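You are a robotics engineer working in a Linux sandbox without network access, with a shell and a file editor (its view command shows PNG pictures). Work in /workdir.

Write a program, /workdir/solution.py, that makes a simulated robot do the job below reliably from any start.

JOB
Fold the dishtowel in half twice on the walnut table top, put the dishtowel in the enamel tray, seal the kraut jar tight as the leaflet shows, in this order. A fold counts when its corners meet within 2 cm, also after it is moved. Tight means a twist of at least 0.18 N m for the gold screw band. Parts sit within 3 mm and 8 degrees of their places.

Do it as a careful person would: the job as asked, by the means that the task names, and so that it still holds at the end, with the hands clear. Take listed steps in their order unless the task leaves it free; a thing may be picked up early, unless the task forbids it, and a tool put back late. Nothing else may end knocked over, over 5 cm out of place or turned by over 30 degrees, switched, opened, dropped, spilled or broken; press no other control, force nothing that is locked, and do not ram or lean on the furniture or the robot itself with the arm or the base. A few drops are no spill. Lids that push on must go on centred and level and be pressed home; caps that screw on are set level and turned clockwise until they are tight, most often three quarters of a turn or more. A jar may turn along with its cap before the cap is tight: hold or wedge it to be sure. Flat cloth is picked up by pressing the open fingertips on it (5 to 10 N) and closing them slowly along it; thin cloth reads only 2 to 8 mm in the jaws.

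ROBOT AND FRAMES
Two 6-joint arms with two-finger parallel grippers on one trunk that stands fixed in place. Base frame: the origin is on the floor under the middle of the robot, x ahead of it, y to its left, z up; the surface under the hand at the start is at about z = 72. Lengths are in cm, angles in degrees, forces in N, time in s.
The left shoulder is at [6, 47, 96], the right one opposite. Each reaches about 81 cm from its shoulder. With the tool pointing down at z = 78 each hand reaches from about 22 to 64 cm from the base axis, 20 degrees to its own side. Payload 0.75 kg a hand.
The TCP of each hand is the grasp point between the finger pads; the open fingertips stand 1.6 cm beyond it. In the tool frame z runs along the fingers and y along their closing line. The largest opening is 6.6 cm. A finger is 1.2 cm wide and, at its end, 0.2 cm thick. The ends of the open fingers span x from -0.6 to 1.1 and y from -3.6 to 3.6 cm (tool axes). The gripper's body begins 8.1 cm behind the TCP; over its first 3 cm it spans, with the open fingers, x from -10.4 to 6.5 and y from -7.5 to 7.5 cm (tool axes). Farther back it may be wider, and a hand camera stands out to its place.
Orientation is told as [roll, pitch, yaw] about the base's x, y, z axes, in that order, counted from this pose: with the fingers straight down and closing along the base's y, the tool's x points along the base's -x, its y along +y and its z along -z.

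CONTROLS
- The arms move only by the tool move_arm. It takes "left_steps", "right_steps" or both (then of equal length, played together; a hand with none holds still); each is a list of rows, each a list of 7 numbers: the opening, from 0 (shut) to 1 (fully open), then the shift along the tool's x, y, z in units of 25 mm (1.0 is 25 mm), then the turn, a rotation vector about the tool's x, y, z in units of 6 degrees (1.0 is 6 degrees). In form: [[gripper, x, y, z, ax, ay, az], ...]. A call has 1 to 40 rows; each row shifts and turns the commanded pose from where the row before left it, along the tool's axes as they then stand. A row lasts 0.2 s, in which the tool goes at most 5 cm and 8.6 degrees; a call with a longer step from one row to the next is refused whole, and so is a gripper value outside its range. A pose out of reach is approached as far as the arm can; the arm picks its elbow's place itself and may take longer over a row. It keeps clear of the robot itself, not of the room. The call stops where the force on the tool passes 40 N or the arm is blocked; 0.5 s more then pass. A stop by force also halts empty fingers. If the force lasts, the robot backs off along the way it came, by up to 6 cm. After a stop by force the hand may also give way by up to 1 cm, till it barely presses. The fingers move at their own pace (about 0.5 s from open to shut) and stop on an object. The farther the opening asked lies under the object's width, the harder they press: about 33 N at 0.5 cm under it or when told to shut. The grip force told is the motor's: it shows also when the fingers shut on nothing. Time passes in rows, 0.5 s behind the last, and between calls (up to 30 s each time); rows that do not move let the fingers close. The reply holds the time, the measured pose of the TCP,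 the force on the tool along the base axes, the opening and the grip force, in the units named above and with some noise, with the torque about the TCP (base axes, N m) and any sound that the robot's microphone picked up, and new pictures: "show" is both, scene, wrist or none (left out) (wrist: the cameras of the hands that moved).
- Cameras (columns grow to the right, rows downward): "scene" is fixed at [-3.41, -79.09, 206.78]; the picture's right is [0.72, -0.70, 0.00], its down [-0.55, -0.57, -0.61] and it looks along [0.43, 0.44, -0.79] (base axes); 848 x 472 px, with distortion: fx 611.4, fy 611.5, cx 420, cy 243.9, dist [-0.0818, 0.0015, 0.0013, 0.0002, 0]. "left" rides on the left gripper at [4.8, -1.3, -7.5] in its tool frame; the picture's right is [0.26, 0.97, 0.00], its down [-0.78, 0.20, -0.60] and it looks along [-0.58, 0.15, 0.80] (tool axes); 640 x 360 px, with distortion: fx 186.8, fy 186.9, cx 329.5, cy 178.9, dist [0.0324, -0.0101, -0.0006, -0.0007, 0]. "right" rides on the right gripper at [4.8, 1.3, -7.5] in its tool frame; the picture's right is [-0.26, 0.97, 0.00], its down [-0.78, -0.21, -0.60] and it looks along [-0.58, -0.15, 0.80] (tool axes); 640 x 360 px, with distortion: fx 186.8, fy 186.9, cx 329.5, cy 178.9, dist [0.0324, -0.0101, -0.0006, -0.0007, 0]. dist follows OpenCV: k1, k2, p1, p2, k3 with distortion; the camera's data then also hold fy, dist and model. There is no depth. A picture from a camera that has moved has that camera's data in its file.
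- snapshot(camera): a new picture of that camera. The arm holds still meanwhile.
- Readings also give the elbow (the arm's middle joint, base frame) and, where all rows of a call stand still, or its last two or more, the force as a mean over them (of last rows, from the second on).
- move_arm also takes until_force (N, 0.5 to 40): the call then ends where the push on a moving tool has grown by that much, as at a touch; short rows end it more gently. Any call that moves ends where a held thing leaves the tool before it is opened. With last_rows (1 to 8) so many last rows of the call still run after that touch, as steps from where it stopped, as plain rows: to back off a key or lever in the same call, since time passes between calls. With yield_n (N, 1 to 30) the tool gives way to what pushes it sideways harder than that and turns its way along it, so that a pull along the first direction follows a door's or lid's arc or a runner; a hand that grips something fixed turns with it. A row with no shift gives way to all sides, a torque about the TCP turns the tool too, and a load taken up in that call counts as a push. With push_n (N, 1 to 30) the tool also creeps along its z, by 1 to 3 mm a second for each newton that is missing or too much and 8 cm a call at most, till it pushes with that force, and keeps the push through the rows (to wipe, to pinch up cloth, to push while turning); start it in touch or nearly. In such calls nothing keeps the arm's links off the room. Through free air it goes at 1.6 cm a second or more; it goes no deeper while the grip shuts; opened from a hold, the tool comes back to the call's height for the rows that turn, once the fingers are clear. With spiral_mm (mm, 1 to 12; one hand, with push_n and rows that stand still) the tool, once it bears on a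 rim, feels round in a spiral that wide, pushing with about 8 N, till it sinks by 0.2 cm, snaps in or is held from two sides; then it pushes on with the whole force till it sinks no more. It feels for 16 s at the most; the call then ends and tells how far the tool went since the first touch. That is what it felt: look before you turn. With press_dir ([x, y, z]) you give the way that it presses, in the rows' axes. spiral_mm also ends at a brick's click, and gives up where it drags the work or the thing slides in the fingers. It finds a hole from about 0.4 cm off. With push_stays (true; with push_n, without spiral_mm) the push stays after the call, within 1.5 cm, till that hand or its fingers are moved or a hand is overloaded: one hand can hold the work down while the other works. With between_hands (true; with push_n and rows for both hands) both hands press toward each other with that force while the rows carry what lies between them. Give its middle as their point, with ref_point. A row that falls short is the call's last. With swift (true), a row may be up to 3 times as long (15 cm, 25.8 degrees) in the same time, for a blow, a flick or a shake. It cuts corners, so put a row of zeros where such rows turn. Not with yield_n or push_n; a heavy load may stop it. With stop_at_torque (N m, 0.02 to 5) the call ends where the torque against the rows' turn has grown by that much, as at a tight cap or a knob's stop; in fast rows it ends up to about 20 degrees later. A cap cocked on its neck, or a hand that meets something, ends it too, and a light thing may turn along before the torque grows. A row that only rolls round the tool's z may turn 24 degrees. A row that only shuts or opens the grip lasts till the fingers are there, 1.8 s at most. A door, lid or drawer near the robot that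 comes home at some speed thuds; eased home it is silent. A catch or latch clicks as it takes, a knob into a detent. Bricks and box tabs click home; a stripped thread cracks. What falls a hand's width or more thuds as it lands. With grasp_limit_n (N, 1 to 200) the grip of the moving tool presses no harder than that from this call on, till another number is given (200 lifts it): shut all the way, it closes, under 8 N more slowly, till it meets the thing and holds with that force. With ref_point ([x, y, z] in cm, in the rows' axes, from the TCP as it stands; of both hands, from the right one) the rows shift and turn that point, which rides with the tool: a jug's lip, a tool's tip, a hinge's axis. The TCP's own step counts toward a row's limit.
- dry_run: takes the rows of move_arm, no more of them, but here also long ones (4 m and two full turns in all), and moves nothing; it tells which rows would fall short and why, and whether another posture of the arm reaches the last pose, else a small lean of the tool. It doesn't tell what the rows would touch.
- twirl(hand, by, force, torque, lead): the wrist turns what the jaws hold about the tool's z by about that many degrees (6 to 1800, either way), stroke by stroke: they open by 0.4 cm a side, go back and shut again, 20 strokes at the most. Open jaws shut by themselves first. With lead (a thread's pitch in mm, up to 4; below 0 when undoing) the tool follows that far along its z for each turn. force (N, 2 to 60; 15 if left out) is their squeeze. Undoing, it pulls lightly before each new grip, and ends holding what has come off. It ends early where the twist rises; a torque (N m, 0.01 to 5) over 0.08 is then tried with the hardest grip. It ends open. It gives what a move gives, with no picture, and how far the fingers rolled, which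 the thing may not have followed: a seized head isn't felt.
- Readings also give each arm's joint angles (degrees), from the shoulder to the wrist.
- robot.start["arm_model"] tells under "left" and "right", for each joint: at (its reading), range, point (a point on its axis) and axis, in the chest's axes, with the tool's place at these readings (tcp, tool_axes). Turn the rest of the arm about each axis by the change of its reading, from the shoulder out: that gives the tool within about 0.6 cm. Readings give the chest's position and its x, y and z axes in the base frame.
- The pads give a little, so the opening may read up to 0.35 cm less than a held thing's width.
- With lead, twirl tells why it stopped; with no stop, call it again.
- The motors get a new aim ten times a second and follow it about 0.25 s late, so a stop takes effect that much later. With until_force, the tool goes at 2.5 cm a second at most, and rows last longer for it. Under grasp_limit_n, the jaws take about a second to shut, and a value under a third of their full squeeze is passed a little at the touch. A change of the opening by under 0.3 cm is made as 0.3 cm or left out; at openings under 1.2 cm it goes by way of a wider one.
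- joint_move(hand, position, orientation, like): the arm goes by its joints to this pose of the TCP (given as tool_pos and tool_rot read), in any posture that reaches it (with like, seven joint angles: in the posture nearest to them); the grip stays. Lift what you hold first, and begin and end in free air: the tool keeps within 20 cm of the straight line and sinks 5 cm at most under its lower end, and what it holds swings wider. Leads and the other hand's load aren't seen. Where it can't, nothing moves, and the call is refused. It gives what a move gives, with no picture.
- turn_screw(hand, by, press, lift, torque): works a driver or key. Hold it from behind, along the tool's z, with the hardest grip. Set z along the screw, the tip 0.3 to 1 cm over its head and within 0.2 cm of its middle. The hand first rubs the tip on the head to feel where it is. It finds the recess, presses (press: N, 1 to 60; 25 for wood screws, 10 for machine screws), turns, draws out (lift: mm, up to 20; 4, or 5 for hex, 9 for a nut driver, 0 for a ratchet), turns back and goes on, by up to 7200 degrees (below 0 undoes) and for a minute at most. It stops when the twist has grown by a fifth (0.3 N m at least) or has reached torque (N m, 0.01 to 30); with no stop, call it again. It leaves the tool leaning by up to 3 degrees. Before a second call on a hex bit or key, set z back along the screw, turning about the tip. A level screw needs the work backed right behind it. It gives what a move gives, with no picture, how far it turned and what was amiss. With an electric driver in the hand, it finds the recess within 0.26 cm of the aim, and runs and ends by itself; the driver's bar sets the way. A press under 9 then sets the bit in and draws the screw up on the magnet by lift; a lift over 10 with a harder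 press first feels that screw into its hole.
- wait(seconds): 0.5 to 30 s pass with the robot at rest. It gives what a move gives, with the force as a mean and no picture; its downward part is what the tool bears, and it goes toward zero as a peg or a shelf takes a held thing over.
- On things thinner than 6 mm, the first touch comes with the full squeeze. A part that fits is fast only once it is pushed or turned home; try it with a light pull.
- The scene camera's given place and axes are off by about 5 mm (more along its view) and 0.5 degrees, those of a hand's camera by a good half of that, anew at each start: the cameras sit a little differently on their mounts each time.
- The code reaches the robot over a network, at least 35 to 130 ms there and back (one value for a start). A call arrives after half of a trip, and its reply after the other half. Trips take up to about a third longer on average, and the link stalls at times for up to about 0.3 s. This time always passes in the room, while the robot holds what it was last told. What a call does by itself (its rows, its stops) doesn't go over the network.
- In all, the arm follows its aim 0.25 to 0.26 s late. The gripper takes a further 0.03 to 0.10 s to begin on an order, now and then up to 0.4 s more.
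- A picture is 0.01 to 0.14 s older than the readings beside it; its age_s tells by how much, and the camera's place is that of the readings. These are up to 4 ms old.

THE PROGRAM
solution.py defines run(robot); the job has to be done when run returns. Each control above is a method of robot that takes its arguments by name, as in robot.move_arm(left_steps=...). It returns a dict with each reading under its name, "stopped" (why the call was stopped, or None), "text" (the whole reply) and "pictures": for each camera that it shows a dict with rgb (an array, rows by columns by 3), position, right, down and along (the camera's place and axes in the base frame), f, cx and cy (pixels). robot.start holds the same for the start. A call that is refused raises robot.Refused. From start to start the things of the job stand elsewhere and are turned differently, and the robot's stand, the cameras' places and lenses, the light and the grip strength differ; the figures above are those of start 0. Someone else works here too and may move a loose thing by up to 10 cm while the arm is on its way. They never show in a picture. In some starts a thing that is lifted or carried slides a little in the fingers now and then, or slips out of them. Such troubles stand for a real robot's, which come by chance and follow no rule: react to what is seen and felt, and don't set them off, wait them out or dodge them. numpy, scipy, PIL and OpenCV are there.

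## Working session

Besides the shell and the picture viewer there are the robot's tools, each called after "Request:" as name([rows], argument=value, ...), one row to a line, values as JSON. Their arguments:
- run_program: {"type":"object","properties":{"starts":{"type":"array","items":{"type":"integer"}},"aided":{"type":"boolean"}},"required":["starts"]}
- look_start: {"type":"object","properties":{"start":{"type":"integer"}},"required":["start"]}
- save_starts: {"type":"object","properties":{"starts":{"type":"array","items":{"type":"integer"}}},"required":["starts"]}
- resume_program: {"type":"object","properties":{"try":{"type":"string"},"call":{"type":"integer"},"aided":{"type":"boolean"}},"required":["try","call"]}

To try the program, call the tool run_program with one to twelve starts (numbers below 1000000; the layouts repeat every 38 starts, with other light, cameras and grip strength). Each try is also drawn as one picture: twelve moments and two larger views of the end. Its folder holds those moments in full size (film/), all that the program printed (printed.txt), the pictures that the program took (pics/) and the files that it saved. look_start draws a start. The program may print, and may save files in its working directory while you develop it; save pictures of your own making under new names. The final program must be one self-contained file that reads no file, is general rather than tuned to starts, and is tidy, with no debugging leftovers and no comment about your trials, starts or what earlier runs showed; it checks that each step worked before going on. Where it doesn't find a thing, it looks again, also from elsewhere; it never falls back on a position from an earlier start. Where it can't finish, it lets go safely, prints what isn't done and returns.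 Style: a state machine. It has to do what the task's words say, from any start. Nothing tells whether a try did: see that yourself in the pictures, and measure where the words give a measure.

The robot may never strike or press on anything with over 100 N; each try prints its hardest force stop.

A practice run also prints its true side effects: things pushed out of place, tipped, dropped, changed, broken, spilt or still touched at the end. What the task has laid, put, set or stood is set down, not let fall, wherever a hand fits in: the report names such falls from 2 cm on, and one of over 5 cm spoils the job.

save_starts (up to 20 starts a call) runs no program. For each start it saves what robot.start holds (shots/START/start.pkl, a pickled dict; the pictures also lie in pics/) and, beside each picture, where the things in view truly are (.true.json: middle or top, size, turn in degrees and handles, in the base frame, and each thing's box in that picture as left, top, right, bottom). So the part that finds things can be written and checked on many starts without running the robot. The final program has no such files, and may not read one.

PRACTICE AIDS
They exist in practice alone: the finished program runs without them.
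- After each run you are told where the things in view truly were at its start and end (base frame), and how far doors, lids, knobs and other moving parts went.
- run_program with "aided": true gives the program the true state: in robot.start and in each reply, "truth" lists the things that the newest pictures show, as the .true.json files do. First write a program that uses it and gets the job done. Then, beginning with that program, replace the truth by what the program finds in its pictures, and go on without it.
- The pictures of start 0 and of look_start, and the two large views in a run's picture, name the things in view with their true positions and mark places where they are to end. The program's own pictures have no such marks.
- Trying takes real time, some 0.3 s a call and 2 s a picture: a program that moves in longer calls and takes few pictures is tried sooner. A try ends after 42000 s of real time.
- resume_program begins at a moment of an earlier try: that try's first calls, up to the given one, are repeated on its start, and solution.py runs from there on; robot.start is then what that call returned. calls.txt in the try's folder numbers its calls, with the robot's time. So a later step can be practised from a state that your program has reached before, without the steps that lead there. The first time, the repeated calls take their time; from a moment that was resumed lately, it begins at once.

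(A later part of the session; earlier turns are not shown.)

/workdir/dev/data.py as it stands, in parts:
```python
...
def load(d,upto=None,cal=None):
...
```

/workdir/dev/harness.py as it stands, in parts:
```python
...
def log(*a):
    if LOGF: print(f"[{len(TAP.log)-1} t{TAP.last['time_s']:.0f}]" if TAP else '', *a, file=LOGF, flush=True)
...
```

```bash
cd /workdir; cat src/c_rig.py src/g_seal.py
```

```text
# ---------------------------------------------------------------- moving

class Rig:
    """The robot, moved in true poses."""

    def __init__(self, robot):
        self.robot = robot
        self.left, self.right = self.arms = [Arm(name, robot.start) for name in ("left", "right")]
        self.stopped, self.snaps = None, 0

    def call(self, control, **arguments):
        reply = getattr(self.robot, control)(**arguments)
        self.snaps += any(sound in str(reply.get("heard")) for sound in ("snap", "click"))
        if "left_tool_pos" in reply:
            for arm in self.arms:
                arm.read(reply)
        return reply

    def look(self, arm):
        return View(self.call("snapshot", camera=arm.name)["pictures"][arm.name], arm)

    def move(self, plans, speed=14.0, free=True, still=0, may_stop=False, **options):
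        """Lead each arm in plans through its list of poses, all in step. Returns the reply.

        A pose may carry two more items: the opening to arrive with, and the force to push with.
        With free set the hands are taken to touch nothing, so that their lag tells of friction.
        """
        tracks = {arm: ([], [], []) for arm in plans}
        for stage in zip(*plans.values()):
            stage = [(way[:2], arm.opening if len(way) < 3 or way[2] is None else way[2], way[3] if len(way) > 3 else 0 * UP)
                     for arm, way in zip(plans, stage)]
            count = int(np.ceil(max(max(norm(pose[0] - arm.goal[0]) / (0.2 * speed), norm(push - arm.push) / 4,
                                        arm.turn_to(pose) / min(6.5, 0.5 * speed + 1), 1)
                                    for arm, (pose, _, push) in zip(plans, stage))))
            for arm, (pose, opening, push) in zip(plans, stage):
                poses, openings, pushes = tracks[arm]
                poses.extend(arm.path(pose, count))
                openings.extend(np.linspace(arm.opening, opening, count + 1)[1:])
                pushes.extend(np.linspace(arm.push, push, count + 1)[1:])
                arm.opening, arm.push = opening, push
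        before = {arm: arm.q for arm in plans}
        rows = {arm: arm.rows(*track) for arm, track in tracks.items()}
        total = max(map(len, rows.values())) + still
        for arm, listed in rows.items():
            listed.extend([[listed[-1][0]] + [0] * 6] * (total - len(listed)))
            if free and still:
                listed.append(arm.resting_row())
        total += bool(free and still)
        show = options.pop("show", None)
        for part in np.array_split(np.arange(total), -(-total // 40)):
            if show and part[-1] == total - 1:
                options["show"] = show
            reply = self.play({arm: [listed[i] for i in part] for arm, listed in rows.items()}, **options)
            if self.stopped:
                break
        if free and not self.stopped:
            for arm in plans:
                arm.learn_friction(before[arm])
        if self.stopped and not may_stop:
            raise Trouble("a move was cut short: " + self.stopped)
        return reply

    def move_and_look(self, plans, **options):
        pictures = self.move(plans, still=1, show="wrist", **options)["pictures"]
        return [View(pictures[arm.name], arm) for arm in plans]

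    def play(self, rows, **options):
        """Play ready-made rows for some arms."""
        reply = self.call("move_arm", **{arm.name + "_steps": listed for arm, listed in rows.items()}, **options)
        self.stopped = reply["stopped"] or next((key for key in reply if "out of reach" in key), None)
        if self.stopped:
            for arm in rows:
                arm.forget_command()
        return reply

    def grip(self, arms, *openings, **options):
        """Take the fingers through these openings while the hands stay as they are."""
        for arm in arms:
            arm.opening = openings[-1]
        return self.play({arm: [[float(opening / JAWS)] + [0] * 6 for opening in openings] for arm in arms}, **options)

    def roll(self, arm, degrees, pace=20, **options):
        return self.play({arm: arm.rolling_rows(degrees, pace)}, **options)

    def settle(self, arms, within=0.05, tries=6):
        """Correct the hands until they are at their goals. Returns the largest error left."""
        for attempt in range(tries + 1):
            errors = [arm.error() for arm in arms]
            off = [arm for arm, error in zip(arms, errors) if error > within]
            if not off or attempt == tries:
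                return max(errors)
            self.move({arm: [arm.goal] for arm in off}, still=1)


CALIBRATION_POSES = [       # of the left hand: x, y, z, heading, tilt, roll
    (33, 16, 98, -25, 15, 0), (38, 15, 91, -40, 15, 10), (46, 16, 89, -50, 5, -10), (48, 20, 90, -10, 5, -14),
    (42, 22, 95, 0, 25, 0), (32, 24, 91, 15, 10, 14), (29, 34, 97, 5, 28, 0), (32, 42, 90, -15, 5, -14),
    (38, 48, 96, -30, 25, 8), (48, 46, 90, -65, 8, 14), (52, 38, 92, -40, 15, -8), (46, 36, 102, -5, 25, 0),
    (44, 32, 90, 35, 5, 0), (38, 28, 100, -20, 5, 0),
]


def survey(rig):
    """Take both hand cameras round the table and return their views."""
    views = []
    for x, y, z, heading, tilt, roll in CALIBRATION_POSES:
        views += rig.move_and_look({arm: [(np.array([x, side * y, z]), tool_axes(side * heading, tilt, side * roll), JAWS)]
                                    for arm, side in ((rig.left, 1), (rig.right, -1))})
    return views


# ---------------------------------------------------------------- sealing the jar

SEATS = {       # what a part goes on, the height over that one's foot where it enters, how far it is led in, where it ends
    "weight": ("jar", 11.5, 2.3, 9.2), "gasket": ("jar", 11.5, 0, 11.2), "lid": ("jar", 11.5, 0, 11.15),
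    "band": ("lid", 0.9, 1.2, -0.75), "bung": ("lid", 2.0, 0.6, 1.0), "chamber": ("bung", 1.9, 1.5, 0.35),
    "bell": ("chamber", 5.1, 2.1, 2.3), "cap": ("chamber", 5.1, 0.6, 4.3),
}
SHOWN = {"gasket": 0.6, "lid": 0.42, "band": 0.5, "bung": 0.45}     # merit from which a part counts as seen on the jar
TIGHT = 0.24        # N m, with a margin over what the leaflet asks for


class Sealer:
    """Fits the parts to the jar with the left hand, while the right hand's camera watches from the side."""

    def __init__(self, handler):
        self.handler, self.rig, self.scene, self.arm = handler, handler.rig, handler.scene, handler.arm
        self.stack = ["jar"]                # the jar and what is fitted to it
        self.side_shift = np.zeros(3)       # by how much the two arms disagree at the jar
        self.axes = None                    # of the tool that holds the part over the jar
        self.turned, self.idle_twist, self.snug = 0, None, False

    @property
    def part(self):
        return PARTS[len(self.stack) - 1]

    def landmarks(self):
        return [self.scene.bodies[name] for name in self.stack if name not in ("weight", "bell")]

    def occluders(self):
        return self.scene.others() + ([self.handler.held()] if self.handler.load else [])

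    def shift_stack(self, shift):
        for name in {*self.stack, *PARTS[len(self.stack) - 1:][:1]} & set(self.scene.bodies):
            if name in self.stack or self.scene.bodies[name].foot[2] > TABLE + 8:
                self.scene.bodies[name] = self.scene.bodies[name].moved(shift)

    def target(self, height):
        return Body(self.part, self.scene.bodies[SEATS[self.part][0]].at(height))

    def height(self):
        return self.handler.held().foot[2] - self.target(0).foot[2]

    def holding(self, height):
        return bringing(self.handler.load, self.target(height), self.arm.goal[1])

    def upright(self, point, spin):
        """The pose of a vertical tool with its fingertips at a point."""
        return point + UP * FINGER, tool_axes(bearing(point - self.arm.shoulder) + spin)

    def take_post(self, distance):
        right, spot = self.rig.right, self.scene.bodies["jar"].at(13)
        pose = self.handler.viewpoint(right, spot, distance, 76, bearing(spot - right.shoulder) + 25)
        if norm(pose[0] - right.goal[0]) > 2:
            self.handler.travel(right, pose, JAWS)

    def look_down(self):
        """Two views from opposite sides, in which the camera's own errors cancel."""
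        jar, load = self.scene.bodies["jar"], self.handler.load
        top = max(body.at(body.height)[2] for body in self.scene.others() if norm((body.foot - jar.foot)[:2]) < 3)
        pose = self.upright(at_height(jar.foot, top + 3.4 + (load.foot[2] - FINGER if load else 0)), 60)
        views = [self.handler.travel(self.arm, pose, None if load else JAWS, look=True)]
        self.rig.roll(self.arm, 180)
        views.append(self.rig.look(self.arm))
        self.rig.roll(self.arm, -180)
        for view in views * bool(load):
            view.mask(load.carried(view.tool).hull())
        return views

    def locate(self):
        """Find out exactly where the jar and what is on it stand. Returns the views."""
        for _ in range(3):
            before, views = self.scene.bodies["jar"], self.look_down()
            for span in (3.2, 0.6, 0.15):
                self.shift_stack(best_shift(self.landmarks(), views, self.scene.others(), span)[0])
            jar = self.scene.bodies["jar"]
            merit = jar.merits(views, self.scene.others())[0]
            log('locate', jar.foot - before.foot, round(merit, 2), describe(jar)) #DEV
            if merit < 0.35:
                try:
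                    before = self.handler.inspect("jar")
                finally:
                    found, self.scene.bodies["jar"] = self.scene.bodies.get("jar", jar), jar
                    self.shift_stack(at_height(found.foot - jar.foot, 0))
            elif norm(jar.foot - before.foot) < 1.0:
                for body in self.landmarks()[-2:]:
                    lean = 3 if body.name == "chamber" else 0.1
                    self.scene.bodies[body.name] = body.fitted(views, self.scene.others(), (0.2, 0.2, 0.03, lean, lean, 0.1), (2, 2, 1.5))
                return views
        raise Trouble("the jar does not keep its place")

    def side_view(self):
        """The right hand's view, made to agree with the left hand on where the jar is."""
        self.take_post(25)
        side = self.rig.look(self.rig.right)
        side.eye = side.eye + self.side_shift
        side.mask_finger(self.arm.pose, self.arm.width, np.sign((side.eye - self.arm.pose[0]) @ self.arm.pose[1][:, 1]))
        for span in (0.6, 0.12):
            shift, merit = best_shift(self.landmarks(), [side], self.occluders(), span, side.axes)
            side.eye, self.side_shift = side.eye - shift, self.side_shift - shift
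        log('side', self.side_shift, round(merit, 2)) #DEV
        return side

    def fetch(self):
        handler, name = self.handler, self.part
        self.take_post(36)
        for _ in range(3):
            body = self.scene.bodies.get(name)
            on_jar = body and body.foot[2] > TABLE + 8
            body = body if on_jar else handler.inspect(name)
            log('inspected', describe(body)) #DEV
            limit = {"weight": 0, "band": 0, "gasket": 40, "chamber": 60}.get(name, 60 if body.lean > 30 else 20)
            heading = bearing(self.target(0).foot - self.arm.shoulder) + (155 if name == "band" else 40)
            for load, pose in handler.grasps(body, limit, self.stack if on_jar else ("peg",) * (name == "gasket")):
                if over := handler.best_pose(load, self.target(SEATS[name][1]), heading, self.stack):
                    self.axes = over[1]
                    handler.pick(load, pose)
                    handler.lift()
                    return self.bring()
            handler.relay(body, self.scene.bodies["jar"].foot)
        raise Trouble(f"the {name} cannot be taken as it lies")

    def bring(self):
        self.handler.travel(self.arm, bringing(self.handler.load, self.target(SEATS[self.part][1] + 1.6), self.axes))

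    def back_off(self):
        lift = np.clip(SEATS[self.part][1] + 1.6 - self.height(), 0.5, 4)
        self.rig.move({self.arm: [raised(self.arm.pose, lift)]}, speed=4, free=False)

    def line_up(self, afresh):
        """Hold the part just over its place, having made sure that the jar is still there."""
        rig, arm, handler, entry = self.rig, self.arm, self.handler, SEATS[self.part][1]
        for _ in range(2):
            if afresh:
                self.locate()
                self.bring()
            self.take_post(25)
            above = rig.move_and_look({arm: [self.holding(entry + 0.8)]}, speed=4)[0]
            shift, merit = best_shift(self.landmarks(), [above], self.occluders(), 1.2)
            before, side = self.side_shift, self.side_view()
            log('still there', shift, round(merit, 2), self.side_shift - before) #DEV
            keep(self, [above, side], self.scene.bodies[SEATS[self.part][0]]) #DEV
            if afresh or (norm(shift) < 0.45 and merit > 0.15 and norm(self.side_shift - before) < 0.3):
                break
            afresh = True
        handler.measure_load([above, side])
        rig.move({arm: [self.holding(entry + 0.25)]}, speed=3, still=1)
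        rig.settle([arm], 0.05, 4)

    def insert(self):
        """Lower the part onto its place and stir it about until it sinks in."""
        rig, arm, handler = self.rig, self.arm, self.handler
        _, entry, depth, _ = SEATS[self.part]
        st = lambda tag: log(tag, handler.held().foot - self.target(entry).foot, arm.force, true_offset(self.part)) #DEV
        st('over') #DEV
        pose = self.holding(entry - min(depth, 0.25))
        rig.move({arm: [pose, (*pose, None, -UP * 1.5 * bool(depth))]}, speed=2, free=False, still=2)
        st('down') #DEV
        if not depth:
            return
        for k, radius in enumerate(np.linspace(0.25, 0.7, 7)):
            if self.height() < entry - 0.2:
                pose = at_height(arm.pose[0], self.holding(entry - depth)[0][2]), arm.goal[1]
                rig.move({arm: [pose, (*pose, None, -UP * (1.5 if self.part in ("weight", "bell") else 3))]}, speed=2, free=False, still=2)
                st('sunk') #DEV
                if self.height() < entry - depth / 2:
                    return
            foot = handler.held().foot
            rig.play({arm: arm.stirring_rows(foot, 0.7 * at_height(self.target(0).foot - foot, 0), radius, 137 * k)})
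            st(f'stir {radius:.2f}') #DEV
        raise Trouble(f"the {self.part} does not go in")

    def let_go(self):
        """Release the part, which is then taken to lie in its place."""
        off = at_height(self.handler.held().foot - self.target(0).foot, 0)
        self.rig.move({self.arm: [(self.arm.pose[0], self.arm.goal[1])]}, speed=2, free=False, still=1)
        self.handler.release(self.part, 0.6 if self.part == "weight" else 1.2)
        if self.part == "band":
            self.shift_stack(off)
        self.scene.bodies[self.part] = self.target(SEATS[self.part][3])
        log('let go', true_offset(self.part)) #DEV

    def twist(self, degrees, pace, push):
        """Turn the band while pressing the jar to the table. Returns the twist beyond that of running free."""
        rig, arm = self.rig, self.arm
        rig.move({arm: [(arm.pose[0] - 0.2 * UP, arm.goal[1], None, -UP * push)]}, speed=2, free=False, still=1, may_stop=True)
        before, height = arm.q[5], arm.pose[0][2]
        rig.roll(arm, degrees, pace, stop_at_torque=TIGHT + 0.1)
        self.turned += abs(arm.q[5] - before)
        if self.idle_twist is None:
            self.idle_twist = np.clip(arm.torque[2], 0.05, 0.15)
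        log('twist', round(degrees), push, round(arm.q[5]), round(arm.pose[0][2] - height, 2), round(self.height(), 2), arm.torque[2], arm.force[2], TAP.T['gold screw band']['yaw'], TAP.T['kraut jar']['yaw'], true_offset('band')) #DEV
        if arm.pose[0][2] - FINGER < self.scene.bodies["jar"].at(9.85)[2] or arm.width < 5:
            raise Trouble("the fingers have slid off the band")
        return TIGHT if rig.stopped and "torque" in rig.stopped else arm.torque[2] - self.idle_twist

    def screw(self):
        """One stroke of screwing the band on, or of tightening it once it is snug. Returns whether it is tight."""
        rig, arm, handler = self.rig, self.arm, self.handler
        if not handler.load:
            self.scene.bodies["band"] = band = self.scene.bodies["band"].moved(UP * max(0.6 - self.turned / 850, 0))
            rig.roll(arm, min(arm.q[5] - 155, -1))
            handler.pick(nominal_load("band", 0), self.upright(band.at(GRIPS["band"][1]), 155))
            self.shift_stack(at_height(handler.held().foot - self.target(0).foot, 0))
        tight = self.snug and any(self.twist(15, 4, push) >= TIGHT for push in (11, 15, 18))
        self.snug = False
        while arm.q[5] > -140 and not (tight or self.snug):
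            self.snug = self.twist(min(arm.q[5] + 160, 60 if self.turned > 300 else 110), 15, 6) > 0.09 or self.turned > 620
        self.let_go()
        if self.turned > 1500:
            raise Trouble("the band does not get tight")
        return tight and self.turned > 240

    def centre(self):
        """Squeeze the part together with the neck, which is just as wide, so that it drops into place."""
        rig, arm, jar = self.rig, self.arm, self.scene.bodies["jar"]
        rig.move({arm: [(*self.upright(jar.at(14.5), 60), JAWS)]}, still=1)
        for spin in (60, 0, -60):
            rig.move({arm: [self.upright(jar.at(10.4), spin)]}, speed=10, still=1)
            rig.grip([arm], 0, 0, grasp_limit_n=14)
            rig.grip([arm], JAWS)
        rig.move({arm: [raised(arm.goal, 4)]}, speed=10)
        log('centred', true_offset(self.part)) #DEV

    def press_home(self, body, push):
        """Push a part in with the fingertips on its top, or on the tube inside the chamber."""
        rig, arm = self.rig, self.arm
        height, opening = (4.5, 0.0) if body.name == "chamber" else (body.height, 1.1)
        pose = self.upright(body.at(height), 60)
        home = at_height(pose[0], self.target(SEATS[body.name][3]).at(height + FINGER - 0.3)[2]), pose[1]
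        rig.move({arm: [(*raised(pose, 3), opening), raised(pose, 1.2)]}, speed=8, still=1)
        rig.settle([arm], 0.08, 3)
        rig.move({arm: [pose, (*home, None, -UP * push)]}, speed=3, free=False, still=3, may_stop=True)
        log('push', push, arm.pose[0] - home[0], arm.force, true_offset(self.part)) #DEV
        rig.move({arm: [(arm.pose[0], pose[1]), raised(pose, 3)]}, speed=6, free=False, may_stop=True)

    def examine(self):
        """The part as it is seen to lie on the jar, and how far that is from its place."""
        views, others = self.locate(), []
        if self.part != "weight":
            views, others = views + [self.side_view()], self.scene.others()
        keep(self, views[-2:], self.scene.bodies[SEATS[self.part][0]]) #DEV
        place = self.target(SEATS[self.part][3])
        body = place.aligned(views[:2], others, 1.0).aligned(views, others, 0.6, np.eye(3)[:, [2, 0, 1]])
        body = body.fitted(views, others, (0.2, 0.2, 0.2, 3, 3, 3))
        log('examined', body.middle - place.middle, describe(body), true_offset(self.part)) #DEV
        return body, body.middle - place.middle

    def finish(self):
        """Check that the part is in its place, and help it there if it is not."""
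        name, bodies, snaps = self.part, self.scene.bodies, self.rig.snaps
        least = SHOWN.get(name, 0.3) * (1 if name in bodies else 0.75)
        bodies.setdefault(name, self.target(SEATS[name][3]))
        for attempt, push in enumerate((22, 28, 30, None)):
            body, off = self.examine()
            if body.merit < least:
                del bodies[name]
                raise Trouble(f"the {name} is not on the jar")
            placed = norm(off[:2]) < (0.4 if name == "bell" else 0.25) and abs(off[2]) < 0.35 and body.lean < 7
            pressed = {"bung": attempt > 0, "cap": self.rig.snaps > snaps or attempt > 2}.get(name, True)
            if name == "weight" or (placed and pressed):
                if name != "weight":
                    bodies[name] = body if name == "chamber" else Body(name, body.foot - UP * off[2])
                return self.stack.append(name)
            bodies[name] = body
            if push and name in ("gasket", "lid"):
                self.centre()
            elif push and name in ("bung", "chamber", "cap") and norm(off[:2]) < 0.6 and body.lean < 25:
                self.press_home(body, push)
            else:
                break
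        raise Trouble(f"the {name} does not sit right")
```

```bash
cd /workdir; cat dev/harness.py dev/z2.py; cat dev/cw.py dev/pv.py dev/tl.py
```

```text
# ================================================================ DEV HARNESS
import os, pickle, time, traceback
np.set_printoptions(precision=2, suppress=True, linewidth=200)
START = int(os.getcwd().split("start")[-1].split("_")[0]) if "start" in os.getcwd() else -1
LOGF = open('log.txt', 'w') if START >= 0 else None
NAMES=dict(weight='stoneware pickle weight',gasket='orange jar gasket',lid='white airlock lid',band='gold screw band',bung='black rubber bung',chamber='clear airlock chamber',bell='green airlock bell',cap='red airlock cap',jar='kraut jar',board='airlock parts board',tray='enamel tray',towel='dishtowel',leaflet='kraut jar leaflet',table='walnut table top')
class Tap:
    def __init__(s, r): s.r = r; s.start = r.start; s.Refused = r.Refused; s.log = [('start', {}, r.start, None)]; s.last = r.start; s.T = {}; s.rig = None; s.up(r.start); s.kept = []
    def up(s, r):
        for t in r.get('truth') or []: s.T[t['name']] = t
    def __getattr__(s, n):
        def f(**k):
            r = getattr(s.r, n)(**k); s.up(r)
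            s.log.append((n, k, r, [(a.aim.copy(), a.goal, a.band.copy()) for a in s.rig.arms] if s.rig else None))
            if 'time_s' in r: s.last = r
            if r.get('stopped'): log('   STOP', r['stopped'][:150])
            for key in r:
                if 'out of reach' in key: log('   SHORT', key[:10], str(r[key])[:200])
                if any(w in key for w in ('sound', 'heard', 'click', 'microphone')): log('   SOUND', key, r[key])
            return r
        return f
TAP = None
def log(*a):
    if LOGF: print(f"[{len(TAP.log)-1} t{TAP.last['time_s']:.0f}]" if TAP else '', *a, file=LOGF, flush=True)
def describe(b):
    t = TAP.T.get(NAMES.get(b.name))
    return f"{b.name} {b.middle.round(1)} lean {b.lean:.0f} m{b.merit:.2f}" + (f" err {b.middle - t['centre']} T{t['tilt']}" if t else '')
def true_offset(n):
    t, j = TAP.T.get(NAMES[n]), TAP.T.get('kraut jar')
    return t and j and f"{np.subtract(t['centre'], j['centre'])[:2]} z{t['foot_top_z'][0] - 72:.1f} T{t['tilt']}"
def keep(sealer, views, base):
    h = sealer.handler
    TAP.kept.append((len(TAP.log) - 1, sealer.part, base.name, [(v.arm.name, v.eye.copy()) for v in views], {n: (b.foot, b.axis) for n, b in h.scene.bodies.items()}, h.load and (h.held().foot, h.held().axis)))
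def cached_calibration(rig, force=False):
    f = f'/workdir/dev/cal/{START}.v2'
    if os.path.exists(f) and not force:
        cal, features, tray = pickle.load(open(f, 'rb')); views = []
        for a, c in zip(rig.arms, cal): a.offsets, a.sag, a.mount, a.white = c
    else:
        views = survey(rig); features = calibrate(rig.arms, views)
        for a in rig.arms: balance_white(a, views)
        s = Scene(); s.add_tray(views); tray = s.boxes['tray']; tray = tray.middle, tray.half * 2, tray.axes
        pickle.dump(([(a.offsets, a.sag, a.mount, a.white) for a in rig.arms], features, tray), open(f, 'wb'))
    pickle.dump([(a.offsets, a.sag, a.mount) for a in rig.arms], open('cal.pkl', 'wb'))
    for a in rig.arms: a.goal = a.pose
    scene = Scene(); scene.boxes |= find_leaflet(features); scene.boxes['tray'] = Tray(*tray)
    return scene, views
def run(robot):
    global TAP
    TAP = Tap(robot)
    try: experiment(TAP)
    except Exception: log(traceback.format_exc()); print(traceback.format_exc()[-80:])
    finally: pickle.dump(TAP.log, open('log.pkl', 'wb')); pickle.dump(TAP.kept, open('kept.pkl', 'wb'))
def new_rig(tap):
    tap.rig = Rig(tap); return tap.rig
def corners(): return np.array(TAP.T['dishtowel']['own_corners'])
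def spread():
    C=corners(); return np.round([norm(C[i]-C[j]) for i,j in((0,3),(1,2),(0,1),(3,2),(0,2),(1,3))],1)
def note(f,tag,views=None):
    p=f.patch; C=corners(); H=np.array(TAP.T['dishtowel']['corners']); m=(C[0]+C[3])/2
    TAP.kept.append((len(TAP.log)-1,tag,(p.middle,p.heading,p.length,p.breadth),C,H))
    if tag=='flat': return log(tag,'err',(p.middle-C.mean(0))[:2],round(p.heading-bearing(C[0]-C[1]+C[3]-C[2]),1),round(p.length,1),round(p.breadth,1))
    if tag=='fitted': return log(tag,p.middle[:2],round(p.heading),round(p.length,1),round(p.breadth,1),'corners at',np.array([(C.mean(0)-p.middle)@p.along,(C.mean(0)-p.middle)@p.across]),H.tolist())
    if tag in('laid','pinned','slid','gripped','released','before','spun','raised','wall'): return log(tag,spread()[:2],' '.join(f"c{i}({(C[i]-p.middle)@p.along:+.1f},{(C[i]-p.middle)@p.across:+.1f},{C[i,2]-72:.1f})" for i in(0,3,2,1)))
    log(tag,'REL',' '.join(f"c{i}({(C[i]-m)@p.along:+.1f},{(C[i]-m)@p.across:+.1f})" for i in(0,3,2,1)),'max',spread().max(),'z',(C[[0,3,2,1],2]-72).round(1).tolist(),'top',TAP.T['dishtowel']['top_z'],'m',m[:2].round(1).tolist(),'w',TAP.rig.right.width)
def true_left(f,c,hd):
    C=corners(); t=level(C[0]+C[3])/2+.65*toward(hd); log('left corner err',round((c-t)@toward(hd),2),round((c-t)@toward(hd+90),2),'heading',round(hd,1)); return c if c.any() else t
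def true_scene(scene):
    T=TAP.T; scene.near_edge=T[NAMES['table']]['top'][0]-34.5
    for k in ['jar']+PARTS:
        if t:=T.get(NAMES[k]):
            b=Body(k,np.zeros(3),turn(UP*t['yaw']*1.7)@turn(X*t['tilt']*(t['tilt']>5))@UP); scene.bodies[k]=b.moved(np.array(t['centre'])-b.middle).resting(t['foot_top_z'][0] if t['tilt']<30 else 72)
    if t:=T.get(NAMES['board']): scene.boxes['board']=Box(at_height(t.get('centre',t.get('top')),72),(19.4,8.4,2),turn(UP*(t['yaw']+90)))

def dump_towel(job):
    rig,h=job.rig,job.handler; R=rig.right; C=corners()
    for a in rig.arms: job.free_hand(a)
    h.park(rig.left); c=np.array(TAP.T['dishtowel']['centre']); tray=h.scene.boxes['tray'].middle
    if c[1]<-24: return h.park(R)
    p=at_height(c+([-2,-14,0] if spread().max()>45 else [0,-3,0]),TABLE+.2+FINGER); p[0]=min(p[0],50); B=tool_axes(90,0)
    h.travel(R,(p+UP*3,B),6)
    for k in range(3):
        rig.move({R:[(p,B,6),(p,B,None,-UP*10)]},speed=5,free=False,still=1,may_stop=True); rig.grip([R],3,0,0); rig.move({R:[(p+UP*3,B)]},speed=6,free=False,may_stop=True)
        if R.width>.1: break
    q=np.array([min(tray[0],50),tray[1]-6,84]); rig.move({R:[(p+[0,-8,8],B),(q,B),(q+[0,-8,-2],B)]},free=False,may_stop=True); rig.grip([R],JAWS); h.park(R)
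def on_trouble(job,state):
    if state==job.give_up and MODE=='full' and 'jar' in job.scene.bodies and not hasattr(job,'dumped') and TASKS[3]!=job.undone[0] and len(job.sealer.stack)==1 and job.sealer.axes is None:
        job.dumped=1; job.handler.set_aside(); dump_towel(job); job.undone=job.undone[-1:]; return job.place_jar
    return state
_survey,_parts,_jar,_towel=Job.survey,Job.find_parts,Job.place_jar,Job.find_towel
def cached(job):
    if not os.path.exists(f'/workdir/dev/cal/{START}.v2') or START in FRESH:
        n=_survey(job); t=job.scene.boxes['tray']; pickle.dump([(a.offsets,a.sag,a.mount) for a in job.rig.arms],open('cal.pkl','wb')); return n
    job.scene.boxes=cached_calibration(job.rig)[0].boxes; job.scene.near_edge=TAP.T[NAMES['table']]['top'][0]-34.5
    return job.find_parts
def parts(job):
    if MODE!='cloth': _parts(job)
    else:
        true_scene(job.scene)
        for a in job.rig.arms: job.handler.park(a)
    if MODE=='seal': job.dumped=1; dump_towel(job); job.undone=job.undone[-1:]; return job.place_jar
    if job.views: return job.find_towel
    C=corners(); job.folder.patch=Patch(C.mean(0)+[.4,-.4,0],bearing(C[0]-C[1]+C[3]-C[2])-1,LENGTH,WIDTH)
    return job.look_for_towel if START in LOOK else job.make_room
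def jar(job): return _jar(job) if MODE!='cloth' else None
Job.survey,Job.find_parts,Job.place_jar=cached,parts,jar
def experiment(tap):
    global MODE
    MODE=next((m for m,ss in MODES.items() if START in ss),'full')
    if START in PLAN: globals().update(zip(KEYS,PLAN[START])); log(PLAN[START])
    job=Job(tap); tap.rig=job.rig; tap.job=job; job.run()
import pickle,sys,numpy as np
d=sys.argv[1]; a,b=map(int,sys.argv[2:4])
L=pickle.load(open(f'/workdir/runs/{d}/log.pkl','rb'))
for i in range(a,min(b+1,len(L))):
    n,k,r,_=L[i]
    if 'time_s' not in r: continue
    T={t['name']:t for t in r.get('truth') or []}
    c=T.get('dishtowel',{}).get('own_corners')
    print(i,n[:4],r['time_s'],*[f"{s[0]}{r[s+'_tool_pos']} w{r[s+'_gripper_width']} F{np.round(r[s+'_wrist_force']).astype(int).tolist()}" for s in (sys.argv[4:] or ('left','right')) if s+'_tool_pos' in r],c and [x[:2] for x in c],(r.get('stopped') or '')[:40])
import os,pickle,re,sys
exec(open('/workdir/dev/data.py').read())
# pv.py COLS R K HEIGHT run_start:call:side ...   crops round the jar's axis at a height
cols,r,k,h=int(sys.argv[1]),int(sys.argv[2]),float(sys.argv[3]),float(sys.argv[4]); ims=[]; C={}
for a in sys.argv[5:]:
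    d,c,side=a.split(':')
    if d not in C: C[d]=load('/workdir/runs/'+d.replace('_','_start'))[1]
    v=min((v for v in C[d] if v.arm.name[0]==side),key=lambda v:abs(v.call-int(c)))
    im=np.ascontiguousarray(draw(v,[],at_height(v.T['jar']['centre'],72+h),r,k)); cv2.putText(im,f'{d} {v.call}',(4,14),0,.5,(0,255,255),1); ims.append(im)
sheet(ims,cols)
import sys,re,glob
run=sys.argv[1]; tags=sys.argv[2].split(',')
for d in sorted(glob.glob(f'/workdir/runs/{run}_start*'),key=lambda d:int(d.split('start')[1].split('_')[0])):
    L=open(d+'/log.txt').read().split('\n'); print('==',d.split('start')[1],L[0].split('] ',1)[-1])
    for l in L[1:]:
        m=re.match(r'\[(\d+) t\d+\] +(\S+)(.*)',l)
        if 'Trouble:' in l or 'Error' in l: print('  ',l[:110])
        elif m and (m[2] in tags or m[2] in('STOP','SHORT','PERCEPTION')):
            r=re.sub(r',0\.[0-3]\)',')',m[3]); r=re.sub(r' top .* w ',' w',r); r=re.sub(r'REL|c\d|\+|\(the readings.*','',r); r=re.sub(r'z \[(0\.\d,? ?)*\] ','',r)
            print(m[1],m[2][:4],r[:110].strip())
```

```bash
cd /workdir; for s in 21 33 17; do echo == $s; grep -n -v "^ *$" runs/036_start$s/log.txt | grep -E "plan|flat|laid|TROUBLE|slid|gripped|corner|landed|packet|taken|clearing" | cut -c1-260 | head -14; done; ls runs/036_start21 runs/036_start21/film
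```

```text
== 21
14:[23 t83] clearing weight 1.9
17:[32 t119] gripped 0.89
21:[41 t133] plan [0. 0.] [0, 0] [46.   -0.78] 98 2.4 55
23:[43 t141] flat err [ 0.39 -0.45] -1.0 40.2 29.8
24:[52 t165] laid [1.6 6.2] c0(+21.1,+7.3,0.2) c3(+19.9,+6.2,0.1) c2(-20.1,+5.4,0.1) c1(-14.2,+7.5,0.2)
27:[58 t176] corner [0.1 6.4]
28:[60 t177] corner [1.  6.2]
29:[62 t179] corner [1.4 6.1]
30:[64 t180] corner [1.6 5.1]
31:[64 t180] slid [1.9 6. ] c0(+22.6,+6.3,0.1) c3(+20.9,+5.6,0.1) c2(-15.9,+12.8,0.1) c1(-9.9,+13.2,0.2)
32:[65 t183] TROUBLE take_end the strip's end is not in the fingers
34:[73 t200] corner [0.6 6.3]
35:[75 t201] corner [0.9 6.3]
36:[77 t203] corner [1.4 6.2]
== 33
14:[23 t86] clearing band 0.5
15:[26 t110] TROUBLE make_room there is no way to move the band
18:[26 t110] clearing band 0.5
19:[29 t117] TROUBLE make_room there is no way to move the band
22:[29 t117] plan [0. 0.] [0, 0] [34.   -5.25] 90 3.5 2
24:[31 t127] flat err [ 0.67 -0.78] -1.0 40.2 29.8
25:[40 t149] laid [3.4 6.1] c0(+21.5,+7.3,0.1) c3(+18.1,+7.2,0.1) c2(-21.3,+1.1,0.1) c1(-18.7,+6.6,0.1)
28:[46 t161] corner [-0.4  6.6]
29:[48 t163] corner [0.3 6.5]
30:[50 t164] corner [1.3 5.9]
31:[50 t164] slid [3.5 5.6] c0(+22.2,+6.8,0.1) c3(+18.7,+6.8,0.1) c2(-14.8,+12.9,-1.1) c1(-10.5,+13.2,-4.7)
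32:[51 t167] TROUBLE take_end the strip's end is not in the fingers
35:[59 t183] corner [0.5 6.4]
36:[61 t185] corner [1.  6.3]
== 17
14:[23 t85] plan [0. 0.] [0, 0] [34.   -4.15] 90 2.8 11
16:[25 t108] flat err [0.27 0.42] 0.3 40.2 29.8
17:[34 t135] laid [2.2 1.7] c0(+20.8,+6.5,0.1) c3(+18.6,+6.6,0.1) c2(-20.5,+6.0,0.1) c1(-19.3,+7.2,0.1)
20:[40 t147] corner [-0.5  5.5]
21:[42 t148] corner [-0.6  4.7]
22:[42 t148] slid [2.2 1. ] c0(+21.3,+6.0,0.1) c3(+19.1,+6.2,0.1) c2(-18.4,+8.6,0.3) c1(-17.6,+9.2,0.2)
23:[45 t153] gripped [2.2 1. ] c0(+21.4,+5.8,0.1) c3(+19.2,+6.1,0.1) c2(-19.4,+8.4,0.9) c1(-18.6,+9.0,1.0)
26:[47 t160] left corner err 0.46 -0.28 heading 90
28:[51 t172] landed REL c0(+0.9,+0.1) c3(-0.9,-0.1) c2(-1.1,-0.3) c1(-0.9,+0.1) max 2.9 z [0.1, 0.1, 2.1, 0.8] top 74.3 m [25.0, -10.0] w 0.25
29:[52 t175] STATE check_packet
30:[53 t177] packet REL c0(+0.9,+0.0) c3(-0.9,-0.0) c2(-0.6,-0.2) c1(-0.9,+0.2) max 1.8 z [0.1, 0.1, 0.5, 0.4] top 74.2 m [25.0, -10.0] w 6.59
31:[53 t177] fitted [ 32.09 -19.47] 93 19.4 14.1 corners at [9.41 6.7 ] [[24.9, -9.1, 72.1], [24.6, -30.2, 73.4], [39.6, -29.5, 73.4], [39.4, -10.3, 72.7]]
32:[53 t177] STATE stage_packet
34:[56 t188] packet REL c0(+0.9,-0.0) c3(-0.9,+0.0) c2(-0.6,-0.2) c1(-0.9,+0.2) max 1.9 z [0.1, 0.1, 0.5, 0.4] top 74.3 m [27.7, -3.7] w 6.59
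runs/036_start21:
cal.pkl
calls.txt
film
film.png
kept.pkl
log.pkl
log.txt
pics
printed.txt
solution.py

runs/036_start21/film:
00_0s.png
01_25s.png
02_95s.png
03_126s.png
04_165s.png
05_210s.png
06_295s.png
07_369s.png
08_459s.png
09_569s.png
10_785s.png
11_896s.png
```

```bash
cd /workdir; python3 dev/cw.py 036_start21 41 53 | cut -c1-250; python3 dev/cw.py 036_start33 29 41 | cut -c1-250;  python3 dev/cw.py 036_start15 22 36 | cut -c1-250
```

```text
41 move 132.9 l[53.93, 43.96, 79.0] w2.19 F[10, -1, 0] r[32.57, -30.1, 95.08] w6.59 F[0, 0, 1] [[23.6, 17.3], [20.6, -22.8], [50.2, -26.0], [53.1, 14.1]] 
42 move 138.2 l[38.74, 10.64, 87.77] w5.99 F[-1, 1, -2] r[32.57, -30.1, 95.09] w6.59 F[1, 0, 1] [[23.6, 17.3], [20.6, -22.8], [50.2, -26.0], [53.1, 14.1]] 
43 move 140.7 l[38.78, 10.59, 87.77] w5.99 F[3, -4, 0] r[35.6, -20.23, 87.72] w5.99 F[-5, -4, -2] [[23.6, 17.3], [20.6, -22.8], [50.2, -26.0], [53.1, 14.1]] 
44 move 142.7 l[38.4, 10.48, 76.65] w5.99 F[-5, 4, -1] r[35.4, -19.97, 76.64] w5.99 F[0, -1, -2] [[23.6, 17.3], [20.6, -22.8], [50.2, -26.0], [53.1, 14.1]] 
45 move 143.9 l[38.42, 10.48, 76.67] w5.99 F[-4, 5, -2] r[35.51, -20.1, 76.83] w5.99 F[2, 1, -2] [[23.6, 17.3], [20.6, -22.8], [50.2, -26.0], [53.1, 14.1]] 
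46 move 145.0 l[38.45, 10.55, 76.65] w5.99 F[-2, 2, -1] r[35.51, -20.1, 76.84] w5.99 F[1, 1, -3] [[23.6, 17.3], [20.6, -22.8], [50.2, -26.0], [53.1, 14.1]] 
47 move 147.2 l[38.21, 10.51, 73.69] w5.97 F[4, -6, 14] r[35.58, -19.95, 73.88] w5.97 F[-4, -4, 8] [[23.6, 17.3], [20.6, -22.8], [50.2, -26.0], [53.1, 14.1]] 
48 move 154.8 l[38.01, 10.45, 73.67] w0.62 F[1, -3, 14] r[35.63, -19.75, 73.98] w0.57 F[0, 0, 12] [[25.9, 17.2], [28.4, -22.0], [45.9, -25.5], [50.8, 14.2]] 
49 move 156.8 l[38.18, 10.4, 75.06] w0.22 F[7, -11, -8] r[35.33, -20.02, 75.29] w0.22 F[8, 10, -8] [[26.1, 17.3], [26.8, -22.6], [46.1, -25.5], [50.6, 14.2]] 
50 move 159.1 l[38.32, 10.52, 88.6] w0.22 F[-1, -3, -6] r[35.69, -20.1, 88.82] w0.22 F[-1, 1, -8] [[36.7, 16.0], [33.7, -19.4], [37.5, -24.6], [37.7, 14.5]] 
51 move 161.5 l[33.0, 13.05, 88.67] w0.19 F[10, -14, -2] r[37.16, -17.32, 88.79] w0.22 F[-11, -6, -2] [[31.9, 18.3], [34.6, -16.5], [38.8, -21.5], [33.0, 16.8]] 
52 move 165.1 l[49.35, 15.22, 74.52] w0.19 F[-14, 7, 3] r[53.46, -14.99, 74.62] w0.22 F[-18, -9, 5] [[35.8, 19.1], [40.6, -15.9], [43.4, -21.4], [37.1, 18.1]] 
53 move 165.9 l[49.4, 15.23, 74.49] w0.19 F[-13, 8, 4] r[53.65, -14.92, 74.51] w0.22 F[-19, -10, 6] [[35.8, 19.0], [40.7, -15.9], [43.6, -21.5], [37.1, 18.1]] 
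29 move 117.2 l[60.79, 23.56, 83.97] w6.61 F[1, 0, -1] r[32.66, -29.56, 94.91] w6.61 F[3, 0, 0] [[35.3, 20.5], [34.2, -19.7], [63.7, -21.6], [65.0, 18.7]] 
30 move 124.0 l[50.91, 14.34, 87.56] w5.98 F[-12, 9, -4] r[32.66, -29.54, 94.93] w6.61 F[2, 0, 1] [[35.3, 20.5], [34.2, -19.7], [63.7, -21.6], [65.0, 18.7]] 
31 move 126.8 l[50.96, 14.36, 87.6] w5.98 F[0, -1, -2] r[49.01, -15.92, 87.38] w5.98 F[-7, -5, -2] [[35.3, 20.5], [34.2, -19.7], [63.7, -21.6], [65.0, 18.7]] 
32 move 128.9 l[50.63, 14.4, 76.39] w5.98 F[-1, 2, -2] r[49.2, -15.96, 76.28] w5.98 F[0, 1, -2] [[35.3, 20.5], [34.2, -19.7], [63.7, -21.6], [65.0, 18.7]] 
33 move 130.1 l[50.64, 14.39, 76.41] w5.98 F[-2, 1, -1] r[48.98, -16.04, 76.32] w5.98 F[12, 9, -2] [[35.3, 20.5], [34.2, -19.7], [63.7, -21.6], [65.0, 18.7]] 
34 move 131.3 l[50.65, 14.38, 76.44] w5.98 F[-1, 1, -2] r[49.08, -16.13, 76.33] w5.98 F[10, 6, -3] [[35.3, 20.5], [34.2, -19.7], [63.7, -21.6], [65.0, 18.7]] 
35 move 133.5 l[50.57, 14.32, 73.68] w5.98 F[0, 1, 16] r[49.08, -16.23, 73.83] w6.02 F[8, 7, 14] [[35.5, 20.6], [34.2, -19.7], [63.7, -21.6], [64.9, 18.6]] 
36 move 136.9 l[50.5, 14.29, 73.71] w0.21 F[2, -1, 16] r[49.07, -16.36, 73.81] w0.21 F[0, -1, 14] [[38.1, 20.5], [36.4, -19.7], [57.5, -22.5], [63.4, 16.1]] 
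37 move 138.9 l[50.62, 14.21, 74.97] w0.21 F[14, -11, -8] r[48.93, -16.18, 75.1] w0.21 F[16, 11, -8] [[38.2, 20.6], [36.2, -19.6], [57.5, -22.6], [63.4, 16.2]] 
38 move 141.3 l[50.76, 14.34, 88.43] w0.21 F[-3, -1, -6] r[49.0, -16.16, 88.6] w0.21 F[-3, 0, -7] [[51.5, 19.9], [48.6, -19.7], [50.2, -22.3], [51.1, 16.7]] 
39 move 145.5 l[23.3, 10.64, 88.38] w0.21 F[7, -16, -3] r[22.97, -20.24, 88.57] w0.21 F[8, 12, -2] [[21.5, 16.1], [21.4, -23.8], [23.6, -26.2], [21.9, 12.5]] 
40 move 149.3 l[39.74, 10.63, 74.1] w0.21 F[-12, 8, 4] r[39.9, -20.18, 74.6] w0.21 F[-9, -3, 4] [[26.7, 16.2], [27.4, -24.0], [32.9, -26.6], [26.8, 12.8]] 
41 move 151.6 l[39.82, 10.65, 74.11] w0.21 F[-9, 6, 4] r[40.58, -19.77, 74.16] w0.21 F[-16, -5, 6] [[26.8, 16.3], [27.2, -23.9], [32.7, -26.5], [26.8, 12.8]] 
22 move 82.7 l[63.83, 34.05, 90.78] w6.6 F[-4, 1, 0] r[32.74, -30.82, 95.03] w6.6 F[1, 1, -1] [[35.7, 10.8], [35.7, -29.4], [65.5, -30.4], [65.4, 9.9]] 
23 move 85.3 l[52.01, 17.09, 91.48] w6.6 F[2, 0, 0] r[32.74, -30.82, 95.04] w6.6 F[1, 1, 0] [[35.7, 10.8], [35.7, -29.4], [65.5, -30.4], [65.4, 9.9]] 
24 move 110.0 l[40.18, 5.46, 80.97] w3.0 F[2, -2, 0] r[32.76, -30.83, 95.11] w6.6 F[1, 1, 0] [[35.7, 10.8], [35.7, -29.4], [65.5, -30.4], [65.4, 9.9]] 
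25 move 112.7 l[40.18, 5.44, 80.99] w3.0 F[3, -2, 0] r[39.85, -25.12, 80.76] w3.0 F[-5, -4, -1] [[35.7, 10.8], [35.7, -29.4], [65.5, -30.4], [65.4, 9.9]] 
26 move 117.9 l[32.08, 5.39, 81.0] w3.0 F[0, 2, -7] r[32.06, -24.98, 80.59] w3.0 F[-3, -2, -8] [[28.0, 10.9], [28.2, -29.3], [57.9, -30.3], [57.8, 10.0]] 
27 move 119.9 l[42.56, 5.02, 88.02] w6.01 F[-4, 3, -2] r[32.12, -25.0, 80.71] w3.0 F[-1, -1, -6] [[28.0, 10.9], [28.2, -29.3], [57.9, -30.3], [57.8, 10.0]] 
28 move 121.9 l[42.58, 5.01, 88.06] w6.01 F[-2, 2, -2] r[42.6, -25.43, 87.6] w6.01 F[-2, -1, -1] [[28.0, 10.9], [28.2, -29.3], [57.9, -30.3], [57.8, 10.0]] 
29 move 123.9 l[43.11, 5.13, 77.47] w6.01 F[-11, 12, 0] r[42.91, -25.13, 76.58] w6.01 F[1, 2, -2] [[28.0, 10.9], [28.2, -29.3], [57.9, -30.3], [57.8, 10.0]] 
30 move 125.3 l[43.03, 5.15, 77.0] w6.01 F[8, -9, -1] r[42.76, -25.32, 76.65] w6.01 F[-4, -3, -3] [[28.0, 10.9], [28.2, -29.3], [57.9, -30.3], [57.8, 10.0]] 
31 move 127.5 l[43.1, 5.17, 74.25] w5.95 F[12, -13, 15] r[42.67, -25.2, 73.61] w6.01 F[3, 2, 10] [[28.1, 10.9], [28.2, -29.3], [57.9, -30.3], [57.8, 10.0]] 
32 move 130.9 l[42.88, 5.22, 74.21] w0.21 F[-4, 4, 15] r[42.69, -25.2, 73.6] w0.21 F[3, 1, 11] [[30.7, 11.0], [30.1, -29.1], [55.0, -30.4], [55.4, 9.7]] 
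33 move 132.8 l[42.81, 5.3, 75.33] w0.2 F[16, -17, -6] r[42.84, -25.11, 75.21] w0.2 F[10, 6, -8] [[30.5, 11.1], [30.2, -29.1], [55.2, -30.2], [55.4, 9.7]] 
34 move 135.2 l[42.84, 5.33, 89.04] w0.2 F[-1, -1, -6] r[43.09, -25.55, 88.79] w0.2 F[-1, 1, -7] [[43.8, 10.5], [42.9, -28.5], [43.0, -30.0], [43.6, 8.6]] 
35 move 138.4 l[25.62, 6.26, 89.04] w0.2 F[9, -16, -2] r[26.42, -24.74, 88.68] w0.2 F[8, 12, -2] [[24.7, 11.7], [23.8, -27.9], [25.2, -28.9], [25.8, 9.5]] 
36 move 142.0 l[42.48, 6.44, 74.8] w0.2 F[-14, 12, 4] r[42.75, -24.13, 74.63] w0.2 F[-9, -3, 4] [[30.0, 12.1], [29.9, -28.0], [30.0, -28.8], [30.2, 10.6]] 
```

```bash
cd /workdir; python3 - <<'E'
import pickle
for d,cs in (('036_start21',(47,48,49,50)),('036_start33',(35,36,37,38))):
    L=pickle.load(open(f'runs/{d}/log.pkl','rb'))
    for c in cs:
        n,k,r,_=L[c]
        T={t['name']:t for t in r.get('truth') or []}
        print(d,c,{a:b for a,b in k.items() if 'steps' not in a},T['dishtowel']['own_corners'],T['dishtowel']['top_z'], r['left_grip_force'], r['right_grip_force'])
    print([k for k in r.keys()])
    print(T['dishtowel'])
    print(T['walnut table top'])
    print(T['gold screw band'])
E
cat runs/036_start21/calls.txt | sed -n 45,52p | cut -c1-200
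```

```text
036_start21 47 {} [[23.6, 17.3, 72.1], [20.6, -22.8, 72.1], [50.2, -26.0, 72.1], [53.1, 14.1, 72.1]] 72.2 0.0 0.2
036_start21 48 {'grasp_limit_n': 200} [[25.9, 17.2, 72.1], [28.4, -22.0, 72.2], [45.9, -25.5, 72.1], [50.8, 14.2, 72.1]] 75.2 5.7 23.0
036_start21 49 {} [[26.1, 17.3, 72.1], [26.8, -22.6, 72.1], [46.1, -25.5, 72.1], [50.6, 14.2, 72.1]] 75.6 29.8 11.5
036_start21 50 {} [[36.7, 16.0, 74.3], [33.7, -19.4, 74.6], [37.5, -24.6, 74.7], [37.7, 14.5, 74.0]] 88.8 29.7 11.8
['stopped', 'text', 'time_s', 'left_tool_pos', 'left_tool_rot', 'left_wrist_force', 'left_wrist_torque', 'left_gripper_width', 'left_grip_force', 'left_joint angles', 'left_elbow', 'right_tool_pos', 'right_tool_rot', 'right_wrist_force', 'right_wrist_torque', 'right_gripper_width', 'right_grip_force', 'right_joint angles', 'right_elbow', "left joints allow a turn about the tool's z of", "right joints allow a turn about the tool's z of", 'chest position', 'chest axes', 'truth', 'pictures']
{'name': 'dishtowel', 'centre': [36.6, -4.5, 81.2], 'corners': [[34.6, -24.1, 87.4], [37.5, -24.6, 74.7], [39.3, 14.6, 86.9], [36.7, 16.0, 74.3]], 'top_z': 88.8, 'own_corners': [[36.7, 16.0, 74.3], [33.7, -19.4, 74.6], [37.5, -24.6, 74.7], [37.7, 14.5, 74.0]], 'lies_open': 0.15}
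{'name': 'walnut table top', 'top': [54.0, -3.0, 72.0], 'size': [119.0, 69.0], 'yaw': -90.0}
{'name': 'gold screw band', 'centre': [26.1, 21.6, 72.9], 'size': [5.8, 5.8, 1.9], 'yaw': 172.0, 'tilt': 0, 'foot_top_z': [72.0, 73.9]}
036_start33 35 {} [[35.5, 20.6, 72.1], [34.2, -19.7, 72.1], [63.7, -21.6, 72.1], [64.9, 18.6, 72.1]] 72.4 0.0 0.0
036_start33 36 {'grasp_limit_n': 200} [[38.1, 20.5, 72.1], [36.4, -19.7, 72.1], [57.5, -22.5, 72.1], [63.4, 16.1, 72.1]] 74.5 28.5 28.4
036_start33 37 {} [[38.2, 20.6, 72.1], [36.2, -19.6, 72.1], [57.5, -22.6, 72.1], [63.4, 16.2, 72.1]] 75.4 27.6 28.3
036_start33 38 {} [[51.5, 19.9, 73.9], [48.6, -19.7, 74.0], [50.2, -22.3, 76.7], [51.1, 16.7, 73.5]] 88.8 28.2 28.0
['stopped', 'text', 'time_s', 'left_tool_pos', 'left_tool_rot', 'left_wrist_force', 'left_wrist_torque', 'left_gripper_width', 'left_grip_force', 'left_joint angles', 'left_elbow', 'right_tool_pos', 'right_tool_rot', 'right_wrist_force', 'right_wrist_torque', 'right_gripper_width', 'right_grip_force', 'right_joint angles', 'right_elbow', "left joints allow a turn about the tool's z of", "right joints allow a turn about the tool's z of", 'chest position', 'chest axes', 'truth', 'pictures']
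{'name': 'dishtowel', 'centre': [50.0, -1.3, 81.3], 'corners': [[48.5, -20.6, 85.2], [50.2, -22.3, 76.7], [51.5, 19.9, 73.9], [51.5, 19.9, 73.9]], 'top_z': 88.8, 'own_corners': [[51.5, 19.9, 73.9], [48.6, -19.7, 74.0], [50.2, -22.3, 76.7], [51.1, 16.7, 73.5]], 'lies_open': 0.11}
{'name': 'walnut table top', 'top': [59.0, 2.0, 72.0], 'size': [119.0, 69.0], 'yaw': -90.0}
{'name': 'gold screw band', 'centre': [65.3, 21.7, 72.9], 'size': [5.8, 5.8, 1.9], 'yaw': -86.0, 'tilt': 0, 'foot_top_z': [72.0, 73.9]}
45 143.9 s move_arm
46 145.0 s move_arm
47 147.2 s move_arm
48 154.8 s move_arm
49 156.8 s move_arm
50 159.1 s move_arm
51 161.5 s move_arm
52 165.1 s move_arm
```

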